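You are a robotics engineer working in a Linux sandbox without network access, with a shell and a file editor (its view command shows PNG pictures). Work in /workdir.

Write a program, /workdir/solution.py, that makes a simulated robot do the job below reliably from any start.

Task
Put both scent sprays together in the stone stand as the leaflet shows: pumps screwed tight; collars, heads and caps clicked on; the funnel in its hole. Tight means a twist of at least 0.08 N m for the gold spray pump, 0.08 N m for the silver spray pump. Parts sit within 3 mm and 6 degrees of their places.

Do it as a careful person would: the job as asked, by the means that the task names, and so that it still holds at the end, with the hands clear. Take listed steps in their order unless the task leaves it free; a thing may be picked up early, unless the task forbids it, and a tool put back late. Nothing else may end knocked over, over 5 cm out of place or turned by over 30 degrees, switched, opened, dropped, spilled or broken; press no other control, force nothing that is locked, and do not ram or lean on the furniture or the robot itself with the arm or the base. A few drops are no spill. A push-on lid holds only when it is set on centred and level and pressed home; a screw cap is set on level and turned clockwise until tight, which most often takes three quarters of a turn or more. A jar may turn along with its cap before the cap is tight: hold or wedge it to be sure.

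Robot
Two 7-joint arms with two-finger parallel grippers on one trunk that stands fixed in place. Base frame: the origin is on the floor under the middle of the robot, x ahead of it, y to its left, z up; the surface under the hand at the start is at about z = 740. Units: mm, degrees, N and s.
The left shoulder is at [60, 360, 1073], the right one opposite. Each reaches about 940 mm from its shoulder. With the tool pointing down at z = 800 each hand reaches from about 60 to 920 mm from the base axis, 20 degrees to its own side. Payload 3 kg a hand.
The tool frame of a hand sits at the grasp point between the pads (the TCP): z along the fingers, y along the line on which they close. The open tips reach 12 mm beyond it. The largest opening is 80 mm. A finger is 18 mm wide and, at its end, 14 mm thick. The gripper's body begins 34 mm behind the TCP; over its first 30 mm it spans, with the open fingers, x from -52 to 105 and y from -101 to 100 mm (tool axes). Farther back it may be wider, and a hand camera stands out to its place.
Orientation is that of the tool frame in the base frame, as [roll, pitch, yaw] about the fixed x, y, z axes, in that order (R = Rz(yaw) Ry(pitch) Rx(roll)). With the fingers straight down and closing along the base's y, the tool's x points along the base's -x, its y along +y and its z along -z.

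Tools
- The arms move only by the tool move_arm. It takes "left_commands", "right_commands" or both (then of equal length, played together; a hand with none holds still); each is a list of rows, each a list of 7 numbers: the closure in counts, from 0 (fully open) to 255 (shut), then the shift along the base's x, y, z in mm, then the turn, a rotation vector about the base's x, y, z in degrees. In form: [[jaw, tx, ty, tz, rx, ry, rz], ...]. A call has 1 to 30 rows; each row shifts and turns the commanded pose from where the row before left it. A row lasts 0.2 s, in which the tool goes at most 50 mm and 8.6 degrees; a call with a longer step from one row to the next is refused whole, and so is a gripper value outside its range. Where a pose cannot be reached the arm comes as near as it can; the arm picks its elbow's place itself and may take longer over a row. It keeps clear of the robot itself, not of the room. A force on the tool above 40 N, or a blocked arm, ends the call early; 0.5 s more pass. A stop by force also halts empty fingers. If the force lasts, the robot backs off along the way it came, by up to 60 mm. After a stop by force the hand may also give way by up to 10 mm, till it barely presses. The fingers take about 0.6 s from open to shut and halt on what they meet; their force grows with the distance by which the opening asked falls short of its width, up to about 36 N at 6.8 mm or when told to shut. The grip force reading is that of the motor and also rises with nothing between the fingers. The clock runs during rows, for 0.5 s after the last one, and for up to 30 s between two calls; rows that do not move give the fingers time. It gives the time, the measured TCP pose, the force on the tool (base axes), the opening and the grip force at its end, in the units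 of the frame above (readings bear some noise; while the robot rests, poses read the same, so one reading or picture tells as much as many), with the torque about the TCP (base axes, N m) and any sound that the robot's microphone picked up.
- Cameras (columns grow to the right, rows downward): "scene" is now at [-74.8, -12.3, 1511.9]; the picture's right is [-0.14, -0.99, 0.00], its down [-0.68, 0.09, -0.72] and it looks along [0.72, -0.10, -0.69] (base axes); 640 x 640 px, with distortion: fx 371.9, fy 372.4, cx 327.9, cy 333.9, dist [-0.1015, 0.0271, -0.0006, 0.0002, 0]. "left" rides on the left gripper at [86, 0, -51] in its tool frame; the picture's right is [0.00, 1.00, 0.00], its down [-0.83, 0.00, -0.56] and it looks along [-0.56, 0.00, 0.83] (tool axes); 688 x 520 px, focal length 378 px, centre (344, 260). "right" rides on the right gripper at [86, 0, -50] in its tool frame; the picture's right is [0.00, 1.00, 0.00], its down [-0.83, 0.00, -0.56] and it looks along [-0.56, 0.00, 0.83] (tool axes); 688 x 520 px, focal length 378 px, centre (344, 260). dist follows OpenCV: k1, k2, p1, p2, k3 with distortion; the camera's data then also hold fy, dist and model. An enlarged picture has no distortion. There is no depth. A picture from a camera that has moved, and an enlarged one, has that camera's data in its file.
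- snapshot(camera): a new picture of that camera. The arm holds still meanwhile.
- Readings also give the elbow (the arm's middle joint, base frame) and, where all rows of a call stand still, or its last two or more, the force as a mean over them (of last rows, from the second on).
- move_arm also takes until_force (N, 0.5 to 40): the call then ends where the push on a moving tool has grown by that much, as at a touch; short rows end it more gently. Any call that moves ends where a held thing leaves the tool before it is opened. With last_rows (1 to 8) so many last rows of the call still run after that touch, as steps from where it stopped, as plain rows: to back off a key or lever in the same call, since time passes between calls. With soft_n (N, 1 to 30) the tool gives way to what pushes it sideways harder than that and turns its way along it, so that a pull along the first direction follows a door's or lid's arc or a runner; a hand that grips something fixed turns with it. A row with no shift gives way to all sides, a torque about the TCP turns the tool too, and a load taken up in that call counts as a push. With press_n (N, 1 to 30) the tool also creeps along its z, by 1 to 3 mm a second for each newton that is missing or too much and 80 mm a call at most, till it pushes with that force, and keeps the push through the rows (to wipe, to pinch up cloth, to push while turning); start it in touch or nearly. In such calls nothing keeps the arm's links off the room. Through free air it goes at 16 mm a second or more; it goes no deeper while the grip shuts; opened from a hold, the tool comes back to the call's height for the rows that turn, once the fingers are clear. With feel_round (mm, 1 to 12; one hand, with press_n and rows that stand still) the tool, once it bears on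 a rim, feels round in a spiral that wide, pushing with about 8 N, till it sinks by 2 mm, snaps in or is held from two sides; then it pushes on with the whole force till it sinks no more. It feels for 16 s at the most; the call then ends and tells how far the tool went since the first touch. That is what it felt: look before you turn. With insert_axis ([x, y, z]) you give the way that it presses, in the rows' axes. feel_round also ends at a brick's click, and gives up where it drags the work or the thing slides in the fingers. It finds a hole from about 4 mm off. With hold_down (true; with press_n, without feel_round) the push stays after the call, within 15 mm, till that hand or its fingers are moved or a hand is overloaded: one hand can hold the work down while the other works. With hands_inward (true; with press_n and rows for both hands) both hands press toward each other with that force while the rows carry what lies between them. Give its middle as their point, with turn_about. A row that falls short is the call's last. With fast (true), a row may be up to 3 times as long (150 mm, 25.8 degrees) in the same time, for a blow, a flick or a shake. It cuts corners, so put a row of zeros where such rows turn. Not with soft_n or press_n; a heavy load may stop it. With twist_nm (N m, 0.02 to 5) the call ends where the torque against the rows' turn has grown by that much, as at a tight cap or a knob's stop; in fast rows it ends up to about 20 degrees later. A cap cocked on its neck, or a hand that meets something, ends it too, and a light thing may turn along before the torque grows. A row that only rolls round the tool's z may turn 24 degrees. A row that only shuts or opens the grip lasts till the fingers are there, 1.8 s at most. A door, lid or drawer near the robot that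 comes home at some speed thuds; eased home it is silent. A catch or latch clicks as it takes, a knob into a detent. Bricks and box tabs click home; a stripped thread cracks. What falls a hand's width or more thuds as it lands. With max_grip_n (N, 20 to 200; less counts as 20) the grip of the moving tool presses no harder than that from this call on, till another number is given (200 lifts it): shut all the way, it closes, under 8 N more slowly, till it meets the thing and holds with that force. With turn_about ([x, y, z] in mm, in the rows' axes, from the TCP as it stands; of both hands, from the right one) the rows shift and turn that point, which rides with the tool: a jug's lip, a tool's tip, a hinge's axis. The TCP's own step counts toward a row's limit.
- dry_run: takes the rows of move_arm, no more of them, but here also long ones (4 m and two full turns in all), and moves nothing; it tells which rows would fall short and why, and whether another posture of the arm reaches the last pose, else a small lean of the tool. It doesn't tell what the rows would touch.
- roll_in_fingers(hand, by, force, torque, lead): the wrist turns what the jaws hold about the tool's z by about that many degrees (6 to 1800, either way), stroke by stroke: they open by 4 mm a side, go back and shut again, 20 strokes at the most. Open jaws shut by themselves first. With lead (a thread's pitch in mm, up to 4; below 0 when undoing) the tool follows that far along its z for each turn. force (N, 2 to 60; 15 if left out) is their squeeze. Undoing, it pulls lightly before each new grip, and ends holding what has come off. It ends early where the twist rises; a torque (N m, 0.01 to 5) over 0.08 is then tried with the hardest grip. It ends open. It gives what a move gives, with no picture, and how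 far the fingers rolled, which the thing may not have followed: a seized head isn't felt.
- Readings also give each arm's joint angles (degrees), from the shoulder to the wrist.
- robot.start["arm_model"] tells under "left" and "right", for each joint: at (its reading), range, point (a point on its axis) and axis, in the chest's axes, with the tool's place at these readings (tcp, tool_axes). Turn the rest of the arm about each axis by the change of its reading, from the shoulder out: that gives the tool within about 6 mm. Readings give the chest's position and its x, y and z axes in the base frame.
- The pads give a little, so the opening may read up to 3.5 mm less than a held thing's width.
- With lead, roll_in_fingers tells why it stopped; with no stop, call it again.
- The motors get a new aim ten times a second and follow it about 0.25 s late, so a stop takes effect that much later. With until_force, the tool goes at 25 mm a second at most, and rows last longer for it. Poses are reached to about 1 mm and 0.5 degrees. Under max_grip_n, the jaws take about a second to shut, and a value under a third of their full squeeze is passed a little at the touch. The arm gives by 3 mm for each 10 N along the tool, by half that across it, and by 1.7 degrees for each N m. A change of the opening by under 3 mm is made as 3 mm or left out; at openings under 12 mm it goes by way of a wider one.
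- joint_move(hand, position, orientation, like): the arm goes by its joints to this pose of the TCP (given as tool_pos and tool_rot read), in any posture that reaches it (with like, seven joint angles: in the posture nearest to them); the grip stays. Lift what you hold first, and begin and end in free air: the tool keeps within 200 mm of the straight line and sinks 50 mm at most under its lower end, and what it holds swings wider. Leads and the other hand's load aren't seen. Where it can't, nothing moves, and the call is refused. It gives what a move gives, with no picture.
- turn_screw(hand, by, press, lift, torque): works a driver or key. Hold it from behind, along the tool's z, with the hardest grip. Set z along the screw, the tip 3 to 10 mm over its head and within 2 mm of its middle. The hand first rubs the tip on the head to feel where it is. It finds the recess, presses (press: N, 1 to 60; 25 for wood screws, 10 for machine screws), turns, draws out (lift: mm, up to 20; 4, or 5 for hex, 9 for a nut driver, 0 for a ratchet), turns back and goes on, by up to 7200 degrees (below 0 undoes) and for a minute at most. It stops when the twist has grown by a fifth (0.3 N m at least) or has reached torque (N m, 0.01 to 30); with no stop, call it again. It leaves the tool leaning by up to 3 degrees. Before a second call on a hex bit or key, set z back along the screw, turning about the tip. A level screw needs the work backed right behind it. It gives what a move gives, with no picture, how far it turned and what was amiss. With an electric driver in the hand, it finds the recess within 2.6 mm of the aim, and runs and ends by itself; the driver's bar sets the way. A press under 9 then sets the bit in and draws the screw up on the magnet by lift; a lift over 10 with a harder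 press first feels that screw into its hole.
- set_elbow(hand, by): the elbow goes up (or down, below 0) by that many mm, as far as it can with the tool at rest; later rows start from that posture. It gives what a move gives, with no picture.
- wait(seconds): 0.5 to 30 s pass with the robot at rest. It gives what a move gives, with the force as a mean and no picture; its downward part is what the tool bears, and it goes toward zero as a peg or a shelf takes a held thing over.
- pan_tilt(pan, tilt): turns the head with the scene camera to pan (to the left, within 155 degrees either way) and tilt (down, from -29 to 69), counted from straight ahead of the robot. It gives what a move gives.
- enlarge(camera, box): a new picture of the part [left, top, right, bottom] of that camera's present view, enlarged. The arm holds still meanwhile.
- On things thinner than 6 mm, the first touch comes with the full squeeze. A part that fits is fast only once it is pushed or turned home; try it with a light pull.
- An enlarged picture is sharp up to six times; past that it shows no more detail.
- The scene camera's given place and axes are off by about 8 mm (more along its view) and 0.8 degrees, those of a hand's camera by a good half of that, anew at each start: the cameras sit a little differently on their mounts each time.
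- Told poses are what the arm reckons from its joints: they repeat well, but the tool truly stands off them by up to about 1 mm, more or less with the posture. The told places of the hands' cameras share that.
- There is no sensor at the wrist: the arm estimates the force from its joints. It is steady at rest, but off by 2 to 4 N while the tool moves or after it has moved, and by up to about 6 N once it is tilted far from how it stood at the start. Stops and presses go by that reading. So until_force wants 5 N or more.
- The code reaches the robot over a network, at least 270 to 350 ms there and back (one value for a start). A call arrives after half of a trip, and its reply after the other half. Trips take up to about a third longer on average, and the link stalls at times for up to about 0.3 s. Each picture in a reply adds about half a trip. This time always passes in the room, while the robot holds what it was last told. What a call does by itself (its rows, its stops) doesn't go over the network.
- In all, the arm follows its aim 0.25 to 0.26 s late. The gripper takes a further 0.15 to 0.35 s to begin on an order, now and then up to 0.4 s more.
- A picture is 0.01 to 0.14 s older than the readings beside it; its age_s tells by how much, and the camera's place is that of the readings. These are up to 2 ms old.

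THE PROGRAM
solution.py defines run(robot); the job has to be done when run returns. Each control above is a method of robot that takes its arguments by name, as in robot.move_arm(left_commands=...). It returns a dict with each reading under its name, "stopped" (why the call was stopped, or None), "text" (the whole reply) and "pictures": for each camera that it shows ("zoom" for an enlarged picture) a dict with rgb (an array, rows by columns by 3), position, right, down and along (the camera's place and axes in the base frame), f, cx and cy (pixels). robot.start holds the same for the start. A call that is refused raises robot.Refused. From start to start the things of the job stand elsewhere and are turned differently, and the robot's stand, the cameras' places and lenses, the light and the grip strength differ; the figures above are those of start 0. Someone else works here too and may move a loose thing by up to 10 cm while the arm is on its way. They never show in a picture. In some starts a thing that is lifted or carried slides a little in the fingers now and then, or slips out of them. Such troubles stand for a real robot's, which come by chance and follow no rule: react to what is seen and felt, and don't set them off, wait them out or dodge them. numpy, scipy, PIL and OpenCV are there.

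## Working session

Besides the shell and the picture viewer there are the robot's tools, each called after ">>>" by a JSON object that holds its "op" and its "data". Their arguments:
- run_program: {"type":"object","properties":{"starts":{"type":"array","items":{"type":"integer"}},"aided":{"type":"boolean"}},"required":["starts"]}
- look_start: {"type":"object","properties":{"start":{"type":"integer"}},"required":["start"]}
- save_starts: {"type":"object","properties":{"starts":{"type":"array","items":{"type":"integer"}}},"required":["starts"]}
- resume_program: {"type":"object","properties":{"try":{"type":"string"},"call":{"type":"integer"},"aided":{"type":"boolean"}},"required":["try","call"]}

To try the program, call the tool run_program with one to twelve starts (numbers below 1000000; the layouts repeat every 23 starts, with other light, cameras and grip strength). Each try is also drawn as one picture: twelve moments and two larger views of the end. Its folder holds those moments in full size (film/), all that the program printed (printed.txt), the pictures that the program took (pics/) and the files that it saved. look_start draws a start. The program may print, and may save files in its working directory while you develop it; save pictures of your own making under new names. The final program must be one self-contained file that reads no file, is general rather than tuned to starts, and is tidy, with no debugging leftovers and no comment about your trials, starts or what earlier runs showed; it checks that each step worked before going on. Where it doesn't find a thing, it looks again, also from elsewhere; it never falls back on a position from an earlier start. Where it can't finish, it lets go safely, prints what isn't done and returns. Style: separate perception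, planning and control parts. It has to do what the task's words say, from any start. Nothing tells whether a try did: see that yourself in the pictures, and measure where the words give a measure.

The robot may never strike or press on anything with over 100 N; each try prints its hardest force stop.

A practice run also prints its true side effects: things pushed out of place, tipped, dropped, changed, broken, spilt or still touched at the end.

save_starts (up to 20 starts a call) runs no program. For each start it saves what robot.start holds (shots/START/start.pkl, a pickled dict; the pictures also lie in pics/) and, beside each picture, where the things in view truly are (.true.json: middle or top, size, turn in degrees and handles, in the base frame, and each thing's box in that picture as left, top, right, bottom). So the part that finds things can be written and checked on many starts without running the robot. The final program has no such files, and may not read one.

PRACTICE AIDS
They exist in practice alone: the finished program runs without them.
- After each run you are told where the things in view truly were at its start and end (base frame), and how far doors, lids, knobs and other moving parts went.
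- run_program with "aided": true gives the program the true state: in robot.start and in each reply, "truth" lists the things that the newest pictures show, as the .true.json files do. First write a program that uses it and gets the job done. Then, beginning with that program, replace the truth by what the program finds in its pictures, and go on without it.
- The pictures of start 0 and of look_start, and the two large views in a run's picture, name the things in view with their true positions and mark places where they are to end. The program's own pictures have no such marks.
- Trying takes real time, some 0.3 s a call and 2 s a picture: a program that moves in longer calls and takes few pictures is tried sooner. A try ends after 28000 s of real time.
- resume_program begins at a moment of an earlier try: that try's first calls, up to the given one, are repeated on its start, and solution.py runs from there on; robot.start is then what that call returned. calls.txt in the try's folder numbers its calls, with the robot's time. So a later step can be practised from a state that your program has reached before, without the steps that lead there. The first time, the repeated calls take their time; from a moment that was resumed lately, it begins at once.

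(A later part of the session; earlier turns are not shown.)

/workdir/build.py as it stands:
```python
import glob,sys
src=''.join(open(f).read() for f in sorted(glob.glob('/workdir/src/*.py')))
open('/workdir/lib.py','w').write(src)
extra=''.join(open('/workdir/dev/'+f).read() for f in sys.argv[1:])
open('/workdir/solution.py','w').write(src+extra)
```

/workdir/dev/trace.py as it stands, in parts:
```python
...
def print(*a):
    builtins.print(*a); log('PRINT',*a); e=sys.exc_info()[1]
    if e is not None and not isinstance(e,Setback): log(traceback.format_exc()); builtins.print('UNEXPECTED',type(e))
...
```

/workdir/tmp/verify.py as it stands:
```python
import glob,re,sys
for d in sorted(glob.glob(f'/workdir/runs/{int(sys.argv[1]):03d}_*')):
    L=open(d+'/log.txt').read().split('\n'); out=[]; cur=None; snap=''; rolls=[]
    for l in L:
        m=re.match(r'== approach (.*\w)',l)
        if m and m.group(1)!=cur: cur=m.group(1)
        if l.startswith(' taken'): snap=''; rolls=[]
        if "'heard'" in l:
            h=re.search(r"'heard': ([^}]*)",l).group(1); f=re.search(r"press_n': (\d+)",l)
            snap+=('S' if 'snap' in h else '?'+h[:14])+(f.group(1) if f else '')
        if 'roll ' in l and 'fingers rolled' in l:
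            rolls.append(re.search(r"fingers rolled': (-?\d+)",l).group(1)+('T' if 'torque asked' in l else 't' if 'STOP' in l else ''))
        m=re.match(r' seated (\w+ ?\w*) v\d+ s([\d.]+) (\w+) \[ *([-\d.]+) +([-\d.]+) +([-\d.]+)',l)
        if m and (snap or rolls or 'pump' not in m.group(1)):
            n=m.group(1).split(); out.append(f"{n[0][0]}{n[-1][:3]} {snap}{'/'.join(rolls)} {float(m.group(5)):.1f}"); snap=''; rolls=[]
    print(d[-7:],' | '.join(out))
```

>>> {"op": "run_program", "data": {"starts": [40,26], "aided": true}}

```text
start 40: the program ran to its end; ended at 458 s after 233 calls; force stops 0; side effects: sc pink pump is still touched; picture: runs/032_start40/film.png
truly, at the start (base frame, mm): stone stand middle [730.0, 135.0, 753.0], turned 86.0 degrees; pink flacon middle [707.0, 368.0, 777.0], turned 179.0 degrees; blue flacon middle [784.0, 279.0, 777.0], turned -27.0 degrees; little funnel middle [785.0, -175.0, 800.0], turned -90.0 degrees; gold spray pump middle [546.0, 87.0, 751.0], turned -163.0 degrees; gold collar middle [605.0, 443.0, 747.0], turned 155.0 degrees; gold spray head middle [593.0, 304.0, 748.0], turned -117.0 degrees; red flacon cap middle [585.0, -144.0, 758.0], turned -165.0 degrees; silver spray pump middle [627.0, -214.0, 751.0], turned 4.0 degrees; silver collar middle [852.0, 305.0, 747.0], turned -165.0 degrees; silver spray head middle [829.0, 207.0, 748.0], turned 176.0 degrees; blue flacon cap middle [648.0, -32.0, 758.0], turned -22.0 degrees
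truly, at the end (base frame, mm): stone stand middle [730.0, 135.0, 753.0], turned 86.0 degrees; pink flacon middle [726.0, 84.0, 785.0], turned 178.0 degrees; blue flacon middle [732.0, 153.0, 785.0], turned -94.0 degrees; little funnel middle [785.0, -175.0, 800.0], turned -90.0 degrees; gold spray pump middle [726.0, 84.0, 798.0], turned 84.0 degrees; gold collar middle [605.0, 443.0, 747.0], turned 155.0 degrees; gold spray head middle [593.0, 304.0, 748.0], turned -117.0 degrees; red flacon cap middle [585.0, -144.0, 758.0], turned -165.0 degrees; silver spray pump middle [627.0, -214.0, 751.0], turned 4.0 degrees; silver collar middle [852.0, 305.0, 747.0], turned -165.0 degrees; blue flacon cap middle [648.0, -32.0, 758.0], turned -22.0 degrees; scent spray leaflet middle [1007.0, 207.0, 873.0], turned -87.0 degrees
s)
    ~~~~^^^^^^^^^^^^
  File "solution.py", line 1759, in advance
    part.locked = part.kind.fastening != "screw" or self.tighten(arm, part)
                                                    ~~~~~~~~~~~~^^^^^^^^^^^
  File "solution.py", line 1935, in _measure
    raise _Done()
<run_path>._Done

start 26: the program ran to its end; ended at 450 s after 240 calls; force stops 0; side effects: sc pink pump is still touched; picture: runs/032_start26/film.png
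truly, at the start (base frame, mm): stone stand middle [520.0, 100.0, 753.0], turned 32.0 degrees; pink flacon middle [591.0, 332.0, 777.0], turned 6.0 degrees; blue flacon middle [730.0, 351.0, 777.0], turned 168.0 degrees; little funnel middle [735.0, -225.0, 800.0], turned -90.0 degrees; gold spray pump middle [597.0, -111.0, 751.0], turned 27.0 degrees; gold collar middle [687.0, 69.0, 747.0], turned -34.0 degrees; gold spray head middle [758.0, 134.0, 748.0], turned -117.0 degrees; red flacon cap middle [666.0, -214.0, 758.0], turned 51.0 degrees; silver spray pump middle [456.0, -86.0, 751.0], turned 21.0 degrees; silver collar middle [494.0, 307.0, 747.0], turned -7.0 degrees; silver spray head middle [737.0, 8.0, 748.0], turned -38.0 degrees; blue flacon cap middle [671.0, -313.0, 758.0], turned 61.0 degrees
truly, at the end (base frame, mm): stone stand middle [520.0, 100.0, 753.0], turned 31.0 degrees; pink flacon middle [475.0, 73.0, 785.0], turned 34.0 degrees; blue flacon middle [535.0, 110.0, 785.0], turned 31.0 degrees; little funnel middle [735.0, -225.0, 800.0], turned -90.0 degrees; gold spray pump middle [475.0, 73.0, 798.0], turned -156.0 degrees; red flacon cap middle [666.0, -214.0, 758.0], turned 51.0 degrees; silver spray pump middle [456.0, -86.0, 751.0], turned 21.0 degrees; silver collar middle [494.0, 307.0, 747.0], turned -7.0 degrees; silver spray head middle [737.0, 8.0, 748.0], turned -38.0 degrees; blue flacon cap middle [671.0, -313.0, 758.0], turned 61.0 degrees
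s)
    ~~~~^^^^^^^^^^^^
  File "solution.py", line 1759, in advance
    part.locked = part.kind.fastening != "screw" or self.tighten(arm, part)
                                                    ~~~~~~~~~~~~^^^^^^^^^^^
  File "solution.py", line 1935, in _measure
    raise _Done()
<run_path>._Done
```

```bash
cd /workdir && python3 tmp/verify.py 32; for s in 40 26; do echo "# $s"; grep -E "roll l|roll r" runs/032_start$s/log.txt | grep -oE "STOP|rolled': [0-9]+" | tr '\n' ' '; echo; grep -E "^MM" runs/032_start$s/log.txt; done
```

```text
start26 pfla  0.3 | bfla  0.1
start40 pfla  0.9 | bfla  0.7
# 40
rolled': 956 rolled': 90 rolled': 90 rolled': 90 rolled': 90 STOP rolled': 66 STOP rolled': 55 
MM 0 Mz -0.07 grip 36.3 hand -4.8 pump 45.0 flacon 176.0
MM -3 Mz 0.06 grip 35.8 hand -7.3 pump 43.0 flacon 173.0
MM -3 Mz 0.21 grip 36.0 hand -10.0 pump 42.0 flacon 173.0
MM -3 Mz 0.23 grip 36.2 hand -13.4 pump 42.0 flacon 173.0
MM -3 Mz 0.21 grip 36.1 hand -16.2 pump 42.0 flacon 173.0
MM -3 Mz 0.12 grip 35.2 hand -19.0 pump 42.0 flacon 173.0
MM 3 Mz 0.08 grip 35.7 hand -16.7 pump 45.0 flacon 175.0
MM 3 Mz 0.01 grip 36.3 hand -13.9 pump 47.0 flacon 178.0
MM 3 Mz -0.02 grip 36.0 hand -11.1 pump 50.0 flacon 178.0
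MM 3 Mz -0.02 grip 35.7 hand -7.8 pump 53.0 flacon 178.0
MM 3 Mz 0.04 grip 35.8 hand -4.7 pump 57.0 flacon 178.0
MM 3 Mz 0.05 grip 36.1 hand -1.8 pump 60.0 flacon 178.0
MM 3 Mz 0.0 grip 35.8 hand 1.2 pump 62.0 flacon 178.0
MM 3 Mz -0.02 grip 36.4 hand 4.1 pump 65.0 flacon 178.0
MM 3 Mz 0.08 grip 35.5 hand 7.3 pump 69.0 flacon 178.0
MM 3 Mz 0.08 grip 36.1 hand 10.5 pump 72.0 flacon 178.0
MM 3 Mz 0.04 grip 36.0 hand 13.1 pump 74.0 flacon 178.0
MM 3 Mz 0.05 grip 36.1 hand 16.4 pump 78.0 flacon 178.0
MM 3 Mz 0.03 grip 36.3 hand 19.5 pump 81.0 flacon 178.0
MM 3 Mz 0.02 grip 35.8 hand 22.3 pump 84.0 flacon 178.0
# 26
STOP rolled': 894 STOP rolled': 56 rolled': 90 rolled': 90 rolled': 90 
MM 0 Mz 0.19 grip 35.7 hand -75.5 pump 162.0 flacon 29.0
MM -3 Mz 0.37 grip 35.9 hand -78.1 pump 162.0 flacon 29.0
MM -3 Mz 0.31 grip 36.7 hand -81.0 pump 162.0 flacon 29.0
MM -3 Mz 0.29 grip 36.0 hand -84.1 pump 162.0 flacon 29.0
MM -3 Mz 0.25 grip 36.2 hand -87.2 pump 162.0 flacon 29.0
MM -3 Mz 0.14 grip 35.6 hand -90.3 pump 162.0 flacon 29.0
MM 3 Mz 0.19 grip 35.9 hand -87.5 pump 165.0 flacon 32.0
MM 3 Mz -0.12 grip 36.1 hand -84.7 pump 167.0 flacon 34.0
MM 3 Mz -0.13 grip 36.0 hand -81.9 pump 170.0 flacon 34.0
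MM 3 Mz -0.15 grip 36.4 hand -78.9 pump 173.0 flacon 34.0
MM 3 Mz -0.13 grip 35.9 hand -75.6 pump 176.0 flacon 34.0
MM 3 Mz -0.11 grip 35.9 hand -72.8 pump 179.0 flacon 34.0
MM 3 Mz -0.07 grip 36.5 hand -69.4 pump -177.0 flacon 34.0
MM 3 Mz 0.09 grip 36.0 hand -66.7 pump -175.0 flacon 34.0
MM 3 Mz 0.02 grip 36.7 hand -63.6 pump -172.0 flacon 34.0
MM 3 Mz 0.01 grip 35.9 hand -60.4 pump -168.0 flacon 34.0
MM 3 Mz 0.04 grip 36.3 hand -57.7 pump -166.0 flacon 34.0
MM 3 Mz 0.17 grip 35.6 hand -54.4 pump -162.0 flacon 34.0
MM 3 Mz 0.13 grip 35.8 hand -51.6 pump -159.0 flacon 34.0
MM 3 Mz 0.15 grip 36.2 hand -48.4 pump -156.0 flacon 34.0
```

```bash
cd /workdir && python3 build.py && cp solution.py tmp/final_candidate_1.py && OMP_NUM_THREADS=1 python3 -c "import solution; print('imports', solution.run)" && wc -l solution.py && grep -nE "open\(|pickle|truth|log\(|TODO|debug|trace" solution.py; grep -nE "print\(" solution.py; md5sum solution.py
```

```text
imports <function run at 0x7f2554d28360>
1830 solution.py
462:            level = np.log(cv2.GaussianBlur(self.rgb.astype(np.float32), (0, 0), blur) + 25) @ CHANNELS.T
498:        level = np.log(cv2.GaussianBlur(self.rgb.astype(np.float32), (0, 0), 0.8 + self.focal / 1200) + 5)
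1539:                    print(trouble)
1797:            print(*[item.name + ":" for item in arguments if isinstance(item, Item)], trouble)
1826:        print("Not done: " + ", ".join(undone) if undone else "Both sprays are put together.")
6100c12f5abe5a4319b5fa47ba7ee3c0  solution.py
```

>>> {"op": "run_program", "data": {"starts": [20,21,22,49,50,51,52,53,55,56,57,58], "aided": false}}

```text
start 20: the program ran to its end; ended at 1124 s after 507 calls; force stops 0; side effects: none; picture: runs/033_start20/film.png
truly, at the start (base frame, mm): stone stand middle [611.0, -127.0, 753.0], turned 82.0 degrees; pink flacon middle [777.0, 183.0, 777.0], turned 147.0 degrees; blue flacon middle [866.0, 310.0, 777.0], turned -98.0 degrees; little funnel middle [735.0, -325.0, 800.0], turned -90.0 degrees; gold spray pump middle [783.0, 67.0, 751.0], turned 62.0 degrees; gold collar middle [685.0, 193.0, 747.0], turned -56.0 degrees; gold spray head middle [601.0, 193.0, 748.0], turned 137.0 degrees; red flacon cap middle [624.0, 32.0, 758.0], turned 4.0 degrees; silver spray pump middle [743.0, -3.0, 751.0], turned 5.0 degrees; silver collar middle [594.0, 333.0, 747.0], turned -157.0 degrees; silver spray head middle [720.0, -78.0, 748.0], turned -174.0 degrees; blue flacon cap middle [498.0, -110.0, 758.0], turned 171.0 degrees
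truly, at the end (base frame, mm): stone stand middle [611.0, -127.0, 753.0], turned 82.0 degrees; pink flacon middle [604.0, -178.0, 785.0], turned 82.0 degrees; blue flacon middle [614.0, -109.0, 785.0], turned 172.0 degrees; little funnel middle [621.0, -58.0, 768.0], turned -90.0 degrees; gold spray pump middle [604.0, -178.0, 798.0], turned 134.0 degrees; gold collar middle [604.0, -178.0, 818.0], turned -54.0 degrees; gold spray head middle [604.0, -178.0, 835.0], turned 167.0 degrees; red flacon cap middle [604.0, -178.0, 833.0], turned -12.0 degrees; silver spray pump middle [614.0, -109.0, 798.0], turned -121.0 degrees; silver collar middle [614.0, -109.0, 818.0], turned -145.0 degrees; silver spray head middle [614.0, -109.0, 835.0], turned -175.0 degrees; blue flacon cap middle [614.0, -109.0, 833.0], turned 125.0 degrees
Both sprays are put together.

start 21: the program ran to its end; ended at 1158 s after 544 calls; force stops 0; side effects: none; picture: runs/033_start21/film.png
truly, at the start (base frame, mm): stone stand middle [527.0, 35.0, 753.0], turned -76.0 degrees; pink flacon middle [772.0, 336.0, 777.0], turned 175.0 degrees; blue flacon middle [846.0, 418.0, 777.0], turned 166.0 degrees; little funnel middle [735.0, -175.0, 800.0], turned -90.0 degrees; gold spray pump middle [686.0, 45.0, 751.0], turned -164.0 degrees; gold collar middle [623.0, 380.0, 747.0], turned -24.0 degrees; gold spray head middle [806.0, 184.0, 748.0], turned -38.0 degrees; red flacon cap middle [613.0, -130.0, 758.0], turned -94.0 degrees; silver spray pump middle [683.0, -44.0, 750.0], turned -133.0 degrees; silver collar middle [659.0, 449.0, 747.0], turned -151.0 degrees; silver spray head middle [535.0, -89.0, 748.0], turned 6.0 degrees; blue flacon cap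 middle [690.0, -304.0, 758.0], turned -44.0 degrees
truly, at the end (base frame, mm): stone stand middle [527.0, 35.0, 753.0], turned -76.0 degrees; pink flacon middle [515.0, 86.0, 785.0], turned 104.0 degrees; blue flacon middle [532.0, 18.0, 785.0], turned -166.0 degrees; little funnel middle [544.0, -33.0, 768.0], turned -43.0 degrees; gold spray pump middle [515.0, 86.0, 798.0], turned 119.0 degrees; gold collar middle [515.0, 86.0, 818.0], turned -57.0 degrees; gold spray head middle [515.0, 86.0, 835.0], turned -111.0 degrees; red flacon cap middle [515.0, 86.0, 833.0], turned -45.0 degrees; silver spray pump middle [532.0, 18.0, 798.0], turned 134.0 degrees; silver collar middle [532.0, 18.0, 818.0], turned 164.0 degrees; blue flacon cap middle [532.0, 18.0, 833.0], turned 1.0 degrees
Both sprays are put together.

start 22: the program ran to its end; ended at 1051 s after 534 calls; force stops 0; side effects: none; picture: runs/033_start22/film.png
truly, at the start (base frame, mm): stone stand middle [640.0, 153.0, 753.0], turned -167.0 degrees; pink flacon middle [801.0, 420.0, 777.0], turned -75.0 degrees; blue flacon middle [566.0, 267.0, 777.0], turned -103.0 degrees; little funnel middle [735.0, -225.0, 800.0], turned -90.0 degrees; gold spray pump middle [495.0, -120.0, 751.0], turned -125.0 degrees; gold collar middle [753.0, 259.0, 747.0], turned -76.0 degrees; gold spray head middle [712.0, 68.0, 748.0], turned -160.0 degrees; red flacon cap middle [801.0, -61.0, 758.0], turned 48.0 degrees; silver spray pump middle [641.0, 16.0, 751.0], turned -60.0 degrees; silver collar middle [636.0, -65.0, 747.0], turned 100.0 degrees; silver spray head middle [450.0, -193.0, 748.0], turned 116.0 degrees; blue flacon cap middle [662.0, -197.0, 758.0], turned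 45.0 degrees
truly, at the end (base frame, mm): stone stand middle [641.0, 154.0, 753.0], turned -167.0 degrees; pink flacon middle [692.0, 166.0, 785.0], turned -167.0 degrees; blue flacon middle [624.0, 149.0, 785.0], turned -77.0 degrees; little funnel middle [573.0, 138.0, 768.0], turned -60.0 degrees; gold spray pump middle [692.0, 166.0, 798.0], turned 60.0 degrees; gold collar middle [692.0, 166.0, 818.0], turned -77.0 degrees; gold spray head middle [692.0, 165.0, 836.0], turned 151.0 degrees; red flacon cap middle [692.0, 166.0, 833.0], turned 92.0 degrees; silver spray pump middle [624.0, 149.0, 798.0], turned 89.0 degrees; silver collar middle [624.0, 149.0, 818.0], turned 113.0 degrees; silver spray head middle [624.0, 149.0, 835.0], turned 161.0 degrees; blue flacon cap middle [624.0, 149.0, 833.0], turned 90.0 degrees
Both sprays are put together.

start 49: the program ran to its end; ended at 1023 s after 586 calls; force stops 0; side effects: none; picture: runs/033_start49/film.png
truly, at the start (base frame, mm): stone stand middle [520.0, 100.0, 753.0], turned 32.0 degrees; pink flacon middle [591.0, 332.0, 777.0], turned 6.0 degrees; blue flacon middle [730.0, 351.0, 777.0], turned 168.0 degrees; little funnel middle [735.0, -225.0, 800.0], turned -90.0 degrees; gold spray pump middle [597.0, -111.0, 751.0], turned 27.0 degrees; gold collar middle [687.0, 69.0, 747.0], turned -34.0 degrees; gold spray head middle [758.0, 134.0, 748.0], turned -117.0 degrees; red flacon cap middle [666.0, -214.0, 758.0], turned 51.0 degrees; silver spray pump middle [456.0, -86.0, 751.0], turned 21.0 degrees; silver collar middle [494.0, 307.0, 747.0], turned -7.0 degrees; silver spray head middle [737.0, 8.0, 748.0], turned -38.0 degrees; blue flacon cap middle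 [671.0, -313.0, 758.0], turned 61.0 degrees; scent spray leaflet middle [939.0, 58.0, 873.0], turned -91.0 degrees
truly, at the end (base frame, mm): stone stand middle [520.0, 100.0, 753.0], turned 31.0 degrees; pink flacon middle [476.0, 73.0, 785.0], turned 31.0 degrees; blue flacon middle [536.0, 110.0, 785.0], turned 32.0 degrees; little funnel middle [580.0, 137.0, 768.0], turned 150.0 degrees; gold spray pump middle [476.0, 73.0, 798.0], turned -76.0 degrees; gold collar middle [476.0, 73.0, 818.0], turned -67.0 degrees; gold spray head middle [476.0, 73.0, 835.0], turned -148.0 degrees; red flacon cap middle [476.0, 73.0, 833.0], turned -11.0 degrees; silver spray pump middle [536.0, 110.0, 798.0], turned -105.0 degrees; silver collar middle [536.0, 110.0, 818.0], turned -38.0 degrees; silver spray head middle [536.0, 110.0, 835.0], turned -83.0 degrees; blue flacon cap middle [536.0, 110.0, 833.0], turned 105.0 degrees
gold pump: it catches on something on the way down
gold pump: the gold pump isn't where it was
Both sprays are put together.

start 50: the program ran to its end; ended at 999 s after 517 calls; force stops 0; side effects: none; picture: runs/033_start50/film.png
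truly, at the start (base frame, mm): stone stand middle [455.0, 39.0, 753.0], turned 89.0 degrees; pink flacon middle [540.0, 366.0, 777.0], turned -123.0 degrees; blue flacon middle [695.0, 389.0, 777.0], turned 143.0 degrees; little funnel middle [735.0, -275.0, 800.0], turned -90.0 degrees; gold spray pump middle [668.0, 109.0, 751.0], turned -17.0 degrees; gold collar middle [654.0, 255.0, 747.0], turned 70.0 degrees; gold spray head middle [574.0, 116.0, 748.0], turned 54.0 degrees; red flacon cap middle [644.0, -254.0, 758.0], turned 130.0 degrees; silver spray pump middle [712.0, 18.0, 751.0], turned 168.0 degrees; silver collar middle [786.0, 27.0, 747.0], turned 172.0 degrees; silver spray head middle [618.0, -58.0, 748.0], turned 97.0 degrees; blue flacon cap middle [816.0, -204.0, 758.0], turned -38.0 degrees
truly, at the end (base frame, mm): stone stand middle [455.0, 39.0, 753.0], turned 89.0 degrees; pink flacon middle [454.0, -14.0, 785.0], turned -180.0 degrees; blue flacon middle [456.0, 56.0, 785.0], turned 88.0 degrees; little funnel middle [457.0, 108.0, 768.0], turned -76.0 degrees; gold collar middle [454.0, -14.0, 818.0], turned 43.0 degrees; gold spray head middle [454.0, -14.0, 835.0], turned 70.0 degrees; red flacon cap middle [454.0, -14.0, 833.0], turned -169.0 degrees; silver spray pump middle [456.0, 56.0, 798.0], turned -135.0 degrees; silver collar middle [456.0, 56.0, 818.0], turned 126.0 degrees; silver spray head middle [456.0, 56.0, 835.0], turned 96.0 degrees; blue flacon cap middle [456.0, 56.0, 833.0], turned 52.0 degrees
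Both sprays are put together.

start 51: the program ran to its end; ended at 1305 s after 645 calls; force stops 0; side effects: none; picture: runs/033_start51/film.png
truly, at the start (base frame, mm): stone stand middle [484.0, -87.0, 753.0], turned -90.0 degrees; pink flacon middle [618.0, 23.0, 777.0], turned -126.0 degrees; blue flacon middle [530.0, 248.0, 777.0], turned 102.0 degrees; little funnel middle [735.0, -325.0, 800.0], turned -90.0 degrees; gold spray pump middle [618.0, 172.0, 751.0], turned -151.0 degrees; gold collar middle [714.0, 406.0, 747.0], turned 67.0 degrees; gold spray head middle [673.0, 80.0, 748.0], turned -29.0 degrees; red flacon cap middle [598.0, -99.0, 758.0], turned -99.0 degrees; silver spray pump middle [664.0, -242.0, 751.0], turned 44.0 degrees; silver collar middle [659.0, 288.0, 747.0], turned -77.0 degrees; silver spray head middle [581.0, 103.0, 748.0], turned -49.0 degrees; blue flacon cap middle [530.0, -331.0, 758.0], turned 149.0 degrees; scent spray leaflet middle [950.0, 5.0, 873.0], turned -88.0 degrees
truly, at the end (base frame, mm): stone stand middle [485.0, -87.0, 753.0], turned -90.0 degrees; pink flacon middle [486.0, -36.0, 785.0], turned -91.0 degrees; blue flacon middle [485.0, -105.0, 785.0], turned 90.0 degrees; little funnel middle [484.0, -157.0, 768.0], turned 89.0 degrees; red flacon cap middle [486.0, -36.0, 833.0], turned -142.0 degrees; blue flacon cap middle [485.0, -105.0, 833.0], turned 105.0 degrees
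blue cap: it slipped out of the fingers
blue cap: its seat isn't where it was
funnel: it slipped out of the fingers
funnel: there is no room for the hand
Both sprays are put together.

start 52: the program ran to its end; ended at 1089 s after 842 calls; force stops 0; side effects: none; picture: runs/033_start52/film.png
truly, at the start (base frame, mm): stone stand middle [658.0, 243.0, 753.0], turned 175.0 degrees; pink flacon middle [803.0, 213.0, 777.0], turned -113.0 degrees; blue flacon middle [856.0, 346.0, 777.0], turned -78.0 degrees; little funnel middle [785.0, -275.0, 800.0], turned -90.0 degrees; gold spray pump middle [732.0, 149.0, 751.0], turned -28.0 degrees; gold collar middle [641.0, 111.0, 747.0], turned -6.0 degrees; gold spray head middle [561.0, 108.0, 748.0], turned 109.0 degrees; red flacon cap middle [654.0, 1.0, 758.0], turned 34.0 degrees; silver spray pump middle [577.0, -213.0, 751.0], turned -118.0 degrees; silver collar middle [750.0, 62.0, 747.0], turned 129.0 degrees; silver spray head middle [650.0, -50.0, 748.0], turned -177.0 degrees; blue flacon cap middle [605.0, -124.0, 758.0], turned 122.0 degrees; scent spray leaflet middle [974.0, -36.0, 873.0], turned -100.0 degrees
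truly, at the end (base frame, mm): stone stand middle [658.0, 243.0, 753.0], turned 175.0 degrees; pink flacon middle [709.0, 239.0, 785.0], turned 175.0 degrees; blue flacon middle [640.0, 244.0, 785.0], turned -95.0 degrees; little funnel middle [785.0, -275.0, 800.0], turned -90.0 degrees; gold spray pump middle [651.0, 108.0, 776.0], turned -8.0 degrees; gold collar middle [650.0, 119.0, 747.0], turned -22.0 degrees; gold spray head middle [561.0, 108.0, 748.0], turned 109.0 degrees; red flacon cap middle [654.0, 1.0, 758.0], turned 34.0 degrees; silver spray pump middle [577.0, -213.0, 751.0], turned -118.0 degrees; silver collar middle [750.0, 62.0, 747.0], turned 129.0 degrees; silver spray head middle [650.0, -50.0, 748.0], turned -177.0 degrees; blue flacon cap middle [605.0, -124.0, 758.0], turned 122.0 degrees
gold pump: it slipped out of the fingers
gold pump: it slipped out of the fingers
gold pump: it isn't on its seat
gold pump: it isn't on its seat
gold pump: it isn't on its seat
gold pump: it isn't on its seat
gold pump: it isn't on its seat
gold pump: it isn't on its seat
gold pump: it isn't on its seat
gold pump: it isn't on its seat
gold pump: it isn't on its seat
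gold pump: it isn't on its seat
gold pump: it isn't on its seat
Not done: gold pump, silver pump, gold collar, silver collar, gold head, silver head, red cap, blue cap, funnel

start 53: the program ran to its end; ended at 906 s after 485 calls; force stops 0; side effects: none; picture: runs/033_start53/film.png
truly, at the start (base frame, mm): stone stand middle [508.0, 64.0, 753.0], turned 171.0 degrees; pink flacon middle [627.0, 188.0, 777.0], turned -7.0 degrees; blue flacon middle [769.0, 370.0, 777.0], turned 16.0 degrees; little funnel middle [785.0, -275.0, 800.0], turned -90.0 degrees; gold spray pump middle [673.0, 44.0, 751.0], turned 113.0 degrees; gold collar middle [711.0, 133.0, 747.0], turned 90.0 degrees; gold spray head middle [733.0, -21.0, 748.0], turned 132.0 degrees; red flacon cap middle [686.0, -158.0, 758.0], turned 78.0 degrees; silver spray pump middle [767.0, 53.0, 751.0], turned 62.0 degrees; silver collar middle [707.0, 340.0, 747.0], turned 144.0 degrees; silver spray head middle [590.0, -19.0, 748.0], turned -173.0 degrees; blue flacon cap middle [712.0, -71.0, 758.0], turned -123.0 degrees; scent spray leaflet middle [1002.0, 11.0, 873.0], turned -91.0 degrees
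truly, at the end (base frame, mm): stone stand middle [508.0, 64.0, 753.0], turned 171.0 degrees; pink flacon middle [560.0, 56.0, 785.0], turned -9.0 degrees; blue flacon middle [491.0, 67.0, 785.0], turned 82.0 degrees; little funnel middle [439.0, 75.0, 768.0], turned -88.0 degrees; gold spray pump middle [560.0, 56.0, 798.0], turned 120.0 degrees; gold collar middle [560.0, 56.0, 818.0], turned 76.0 degrees; gold spray head middle [560.0, 56.0, 835.0], turned 177.0 degrees; red flacon cap middle [560.0, 56.0, 833.0], turned 154.0 degrees; silver spray pump middle [491.0, 67.0, 798.0], turned -105.0 degrees; silver collar middle [491.0, 67.0, 818.0], turned 117.0 degrees; silver spray head middle [491.0, 67.0, 836.0], turned -162.0 degrees; blue flacon cap middle [491.0, 67.0, 833.0], turned -122.0 degrees
Both sprays are put together.

start 55: the program ran to its end; ended at 1051 s after 552 calls; force stops 0; side effects: none; picture: runs/033_start55/film.png
truly, at the start (base frame, mm): stone stand middle [719.0, 164.0, 753.0], turned 25.0 degrees; pink flacon middle [714.0, 43.0, 777.0], turned -74.0 degrees; blue flacon middle [671.0, 349.0, 777.0], turned 81.0 degrees; little funnel middle [785.0, -275.0, 800.0], turned -90.0 degrees; gold spray pump middle [705.0, -147.0, 751.0], turned 111.0 degrees; gold collar middle [748.0, 339.0, 747.0], turned -106.0 degrees; gold spray head middle [600.0, -72.0, 748.0], turned 13.0 degrees; red flacon cap middle [702.0, -56.0, 758.0], turned 8.0 degrees; silver spray pump middle [767.0, -83.0, 751.0], turned -107.0 degrees; silver collar middle [537.0, 135.0, 747.0], turned -3.0 degrees; silver spray head middle [619.0, 1.0, 748.0], turned 12.0 degrees; blue flacon cap middle [546.0, -334.0, 758.0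], turned 153.0 degrees
truly, at the end (base frame, mm): stone stand middle [719.0, 164.0, 753.0], turned 25.0 degrees; pink flacon middle [672.0, 141.0, 785.0], turned -65.0 degrees; blue flacon middle [735.0, 171.0, 785.0], turned -65.0 degrees; little funnel middle [782.0, 194.0, 768.0], turned 92.0 degrees; gold collar middle [672.0, 141.0, 818.0], turned -122.0 degrees; red flacon cap middle [672.0, 141.0, 833.0], turned -7.0 degrees; silver collar middle [735.0, 171.0, 818.0], turned -4.0 degrees; blue flacon cap middle [735.0, 171.0, 833.0], turned -102.0 degrees
Both sprays are put together.

start 56: the program ran to its end; ended at 880 s after 492 calls; force stops 1, the hardest at 40 N; side effects: none; picture: runs/033_start56/film.png
truly, at the start (base frame, mm): stone stand middle [621.0, 208.0, 753.0], turned 0.0 degrees; pink flacon middle [676.0, 298.0, 777.0], turned -126.0 degrees; blue flacon middle [446.0, 204.0, 777.0], turned 56.0 degrees; little funnel middle [735.0, -175.0, 800.0], turned -90.0 degrees; gold spray pump middle [456.0, -28.0, 751.0], turned 147.0 degrees; gold collar middle [753.0, 331.0, 747.0], turned -120.0 degrees; gold spray head middle [564.0, -197.0, 748.0], turned 128.0 degrees; red flacon cap middle [657.0, -196.0, 758.0], turned -97.0 degrees; silver spray pump middle [635.0, -117.0, 751.0], turned -57.0 degrees; silver collar middle [709.0, 414.0, 747.0], turned -167.0 degrees; silver spray head middle [632.0, 24.0, 748.0], turned -111.0 degrees; blue flacon cap middle [693.0, 98.0, 758.0], turned -158.0 degrees
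truly, at the end (base frame, mm): stone stand middle [621.0, 207.0, 753.0], turned 0.0 degrees; pink flacon middle [569.0, 207.0, 785.0], turned 180.0 degrees; blue flacon middle [639.0, 207.0, 785.0], turned 89.0 degrees; little funnel middle [691.0, 207.0, 768.0], turned 149.0 degrees; gold collar middle [569.0, 207.0, 818.0], turned -135.0 degrees; red flacon cap middle [569.0, 207.0, 833.0], turned -97.0 degrees; silver collar middle [639.0, 207.0, 818.0], turned 176.0 degrees; blue flacon cap middle [639.0, 207.0, 833.0], turned -159.0 degrees
Both sprays are put together.

start 57: the program ran to its end; ended at 934 s after 531 calls; force stops 0; side effects: none; picture: runs/033_start57/film.png
truly, at the start (base frame, mm): stone stand middle [719.0, 83.0, 753.0], turned -82.0 degrees; pink flacon middle [822.0, 185.0, 777.0], turned -41.0 degrees; blue flacon middle [839.0, 298.0, 777.0], turned -100.0 degrees; little funnel middle [785.0, -225.0, 800.0], turned -90.0 degrees; gold spray pump middle [834.0, -23.0, 751.0], turned -102.0 degrees; gold collar middle [513.0, 284.0, 747.0], turned 141.0 degrees; gold spray head middle [638.0, 135.0, 748.0], turned -151.0 degrees; red flacon cap middle [682.0, -138.0, 758.0], turned 139.0 degrees; silver spray pump middle [588.0, -3.0, 751.0], turned 111.0 degrees; silver collar middle [693.0, 274.0, 747.0], turned 174.0 degrees; silver spray head middle [518.0, -54.0, 748.0], turned 67.0 degrees; blue flacon cap middle [718.0, -221.0, 758.0], turned -159.0 degrees
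truly, at the end (base frame, mm): stone stand middle [719.0, 83.0, 753.0], turned -82.0 degrees; pink flacon middle [712.0, 135.0, 785.0], turned -81.0 degrees; blue flacon middle [722.0, 65.0, 785.0], turned -82.0 degrees; little funnel middle [729.0, 14.0, 768.0], turned -72.0 degrees; gold spray pump middle [712.0, 135.0, 798.0], turned -166.0 degrees; gold collar middle [712.0, 135.0, 818.0], turned -143.0 degrees; gold spray head middle [712.0, 135.0, 835.0], turned 148.0 degrees; red flacon cap middle [712.0, 135.0, 833.0], turned 125.0 degrees; silver spray pump middle [722.0, 65.0, 798.0], turned 44.0 degrees; silver collar middle [722.0, 65.0, 818.0], turned 172.0 degrees; silver spray head middle [722.0, 65.0, 835.0], turned 83.0 degrees; blue flacon cap middle [722.0, 65.0, 833.0], turned -144.0 degrees
Both sprays are put together.

start 58: the program ran to its end; ended at 920 s after 511 calls; force stops 0; side effects: none; picture: runs/033_start58/film.png
truly, at the start (base frame, mm): stone stand middle [692.0, -50.0, 753.0], turned 2.0 degrees; pink flacon middle [731.0, 39.0, 777.0], turned 179.0 degrees; blue flacon middle [809.0, 138.0, 777.0], turned 59.0 degrees; little funnel middle [735.0, -275.0, 800.0], turned -90.0 degrees; gold spray pump middle [678.0, 105.0, 751.0], turned -81.0 degrees; gold collar middle [732.0, 142.0, 747.0], turned -157.0 degrees; gold spray head middle [647.0, 212.0, 748.0], turned 33.0 degrees; red flacon cap middle [523.0, 33.0, 758.0], turned 21.0 degrees; silver spray pump middle [783.0, -178.0, 751.0], turned 132.0 degrees; silver collar middle [656.0, 427.0, 747.0], turned -91.0 degrees; silver spray head middle [535.0, 83.0, 748.0], turned -9.0 degrees; blue flacon cap middle [908.0, -170.0,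 758.0], turned 95.0 degrees
truly, at the end (base frame, mm): stone stand middle [692.0, -50.0, 753.0], turned 2.0 degrees; pink flacon middle [641.0, -52.0, 785.0], turned 91.0 degrees; blue flacon middle [711.0, -49.0, 785.0], turned 2.0 degrees; little funnel middle [762.0, -48.0, 768.0], turned 137.0 degrees; gold spray pump middle [641.0, -52.0, 798.0], turned 30.0 degrees; gold collar middle [641.0, -52.0, 818.0], turned -176.0 degrees; gold spray head middle [641.0, -52.0, 835.0], turned 18.0 degrees; red flacon cap middle [641.0, -52.0, 833.0], turned 5.0 degrees; silver spray pump middle [711.0, -49.0, 798.0], turned 105.0 degrees; silver collar middle [711.0, -49.0, 818.0], turned -91.0 degrees; blue flacon cap middle [711.0, -49.0, 833.0], turned 50.0 degrees
Both sprays are put together.
```

```bash
cd /workdir && ls runs/033_start52/pics | grep png | wc -l; ls runs/033_start52/pics | grep png | sed -n '20,75p' | tr '\n' ' '; echo; sed -n '95,200p' runs/033_start52/calls.txt | awk '{printf "%s:%s:%s ", $1,$2,substr($4,1,5)}'; cat mont.py
```

```text
274
023_zoom.png 025_zoom.png 026_zoom.png 033_right.png 034_zoom.png 035_zoom.png 036_zoom.png 037_zoom.png 044_left.png 050_right.png 056_left.png 062_right.png 063_zoom.png 069_left.png 070_zoom.png 076_right.png 082_left.png 083_zoom.png 114_left.png 115_zoom.png 116_zoom.png 121_zoom.png 128_left.png 129_zoom.png 131_zoom.png 133_zoom.png 135_zoom.png 138_zoom.png 140_zoom.png 147_zoom.png 154_left.png 155_zoom.png 156_zoom.png 160_zoom.png 167_left.png 168_zoom.png 171_zoom.png 173_zoom.png 175_zoom.png 177_zoom.png 179_zoom.png 186_zoom.png 193_left.png 194_zoom.png 195_zoom.png 200_zoom.png 202_zoom.png 219_left.png 220_zoom.png 221_zoom.png 225_zoom.png 236_right.png 237_zoom.png 245_left.png 246_zoom.png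 247_zoom.png 
95:108.8:dry_r 96:112.0:move_ 97:112.3:snaps 98:112.8:enlar 99:113.9:enlar 100:115.5:move_ 101:117.5:move_ 102:120.5:move_ 103:120.8:enlar 104:123.1:move_ 105:123.4:dry_r 106:123.7:dry_r 107:125.1:move_ 108:128.1:move_ 109:128.4:snaps 110:128.9:enlar 111:130.9:move_ 112:131.2:enlar 113:132.6:move_ 114:132.9:enlar 115:134.3:move_ 116:134.6:enlar 117:136.0:move_ 118:136.2:enlar 119:137.6:move_ 120:137.9:enlar 121:142.6:move_ 122:144.0:move_ 123:146.0:move_ 124:147.4:move_ 125:148.8:move_ 126:149.1:enlar 127:149.9:dry_r 128:150.2:dry_r 129:150.5:dry_r 130:151.5:move_ 131:155.5:move_ 132:155.8:snaps 133:156.3:enlar 134:157.4:enlar 135:159.4:move_ 136:160.6:move_ 137:163.6:move_ 138:163.9:enlar 139:166.0:move_ 140:166.3:dry_r 141:166.6:dry_r 142:168.8:move_ 143:171.1:move_ 144:171.3:snaps 145:171.9:enlar 146:176.6:move_ 147:176.9:enlar 148:178.4:move_ 149:178.7:enlar 150:180.1:move_ 151:180.4:enlar 152:181.9:move_ 153:182.2:enlar 154:183.6:move_ 155:183.9:enlar 156:188.6:move_ 157:189.8:move_ 158:191.8:move_ 159:193.4:move_ 160:194.8:move_ 161:195.1:enlar 162:198.5:dry_r 163:198.8:dry_r 164:199.1:dry_r 165:200.1:move_ 166:201.9:move_ 167:202.2:snaps 168:202.8:enlar 169:204.1:enlar 170:205.7:move_ 171:207.4:move_ 172:209.6:move_ 173:209.9:enlar 174:211.2:move_ 175:211.4:enlar 176:213.1:move_ 177:213.4:dry_r 178:214.8:move_ 179:220.0:move_ 180:224.8:move_ 181:226.4:move_ 182:228.0:move_ 183:229.4:move_ 184:230.8:move_ 185:231.3:dry_r 186:231.6:dry_r 187:231.9:dry_r 188:232.9:move_ 189:239.1:move_ 190:239.4:snaps 191:239.9:enlar 192:241.1:enlar 193:242.9:move_ 194:244.1:move_ 195:246.3:move_ 196:246.6:enlar 197:248.4:move_ 198:248.7:dry_r 199:249.1:dry_r 200:251.7:move_ import sys
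from PIL import Image, ImageDraw
def mont(files,out,cols=3,w=600,label=True):
    ims=[Image.open(f).convert('RGB') if isinstance(f,str) else f for f in files]
    ims=[i.resize((w,int(i.height*w/i.width)),Image.LANCZOS) for i in ims]
    h=max(i.height for i in ims); rows=(len(ims)+cols-1)//cols
    M=Image.new('RGB',(w*cols,h*rows))
    for k,i in enumerate(ims):
        if label and isinstance(files[k],str): ImageDraw.Draw(i).text((3,3),'/'.join(files[k].split('/')[-3:]),fill=(255,255,0))
        M.paste(i,((k%cols)*w,(k//cols)*h))
    M.save(out)
if __name__=='__main__':
    mont(sys.argv[4:],sys.argv[1],int(sys.argv[2]),int(sys.argv[3]))
```

```bash
cd /workdir/runs/033_start52/pics && ls | grep png | sed -n '76,100p' | tr '\n' ' '; python3 /workdir/mont.py /workdir/tmp/m.png 4 400 $(ls | grep png | sed -n '73,88p')
```

```text
252_zoom.png 261_left.png 262_zoom.png 266_left.png 267_zoom.png 270_left.png 271_zoom.png 274_left.png 275_zoom.png 281_right.png 284_right.png 285_zoom.png 290_left.png 291_zoom.png 295_left.png 300_right.png 303_right.png 309_left.png 314_right.png 317_right.png 320_right.png 326_zoom.png 329_left.png 330_zoom.png 331_zoom.png 
```

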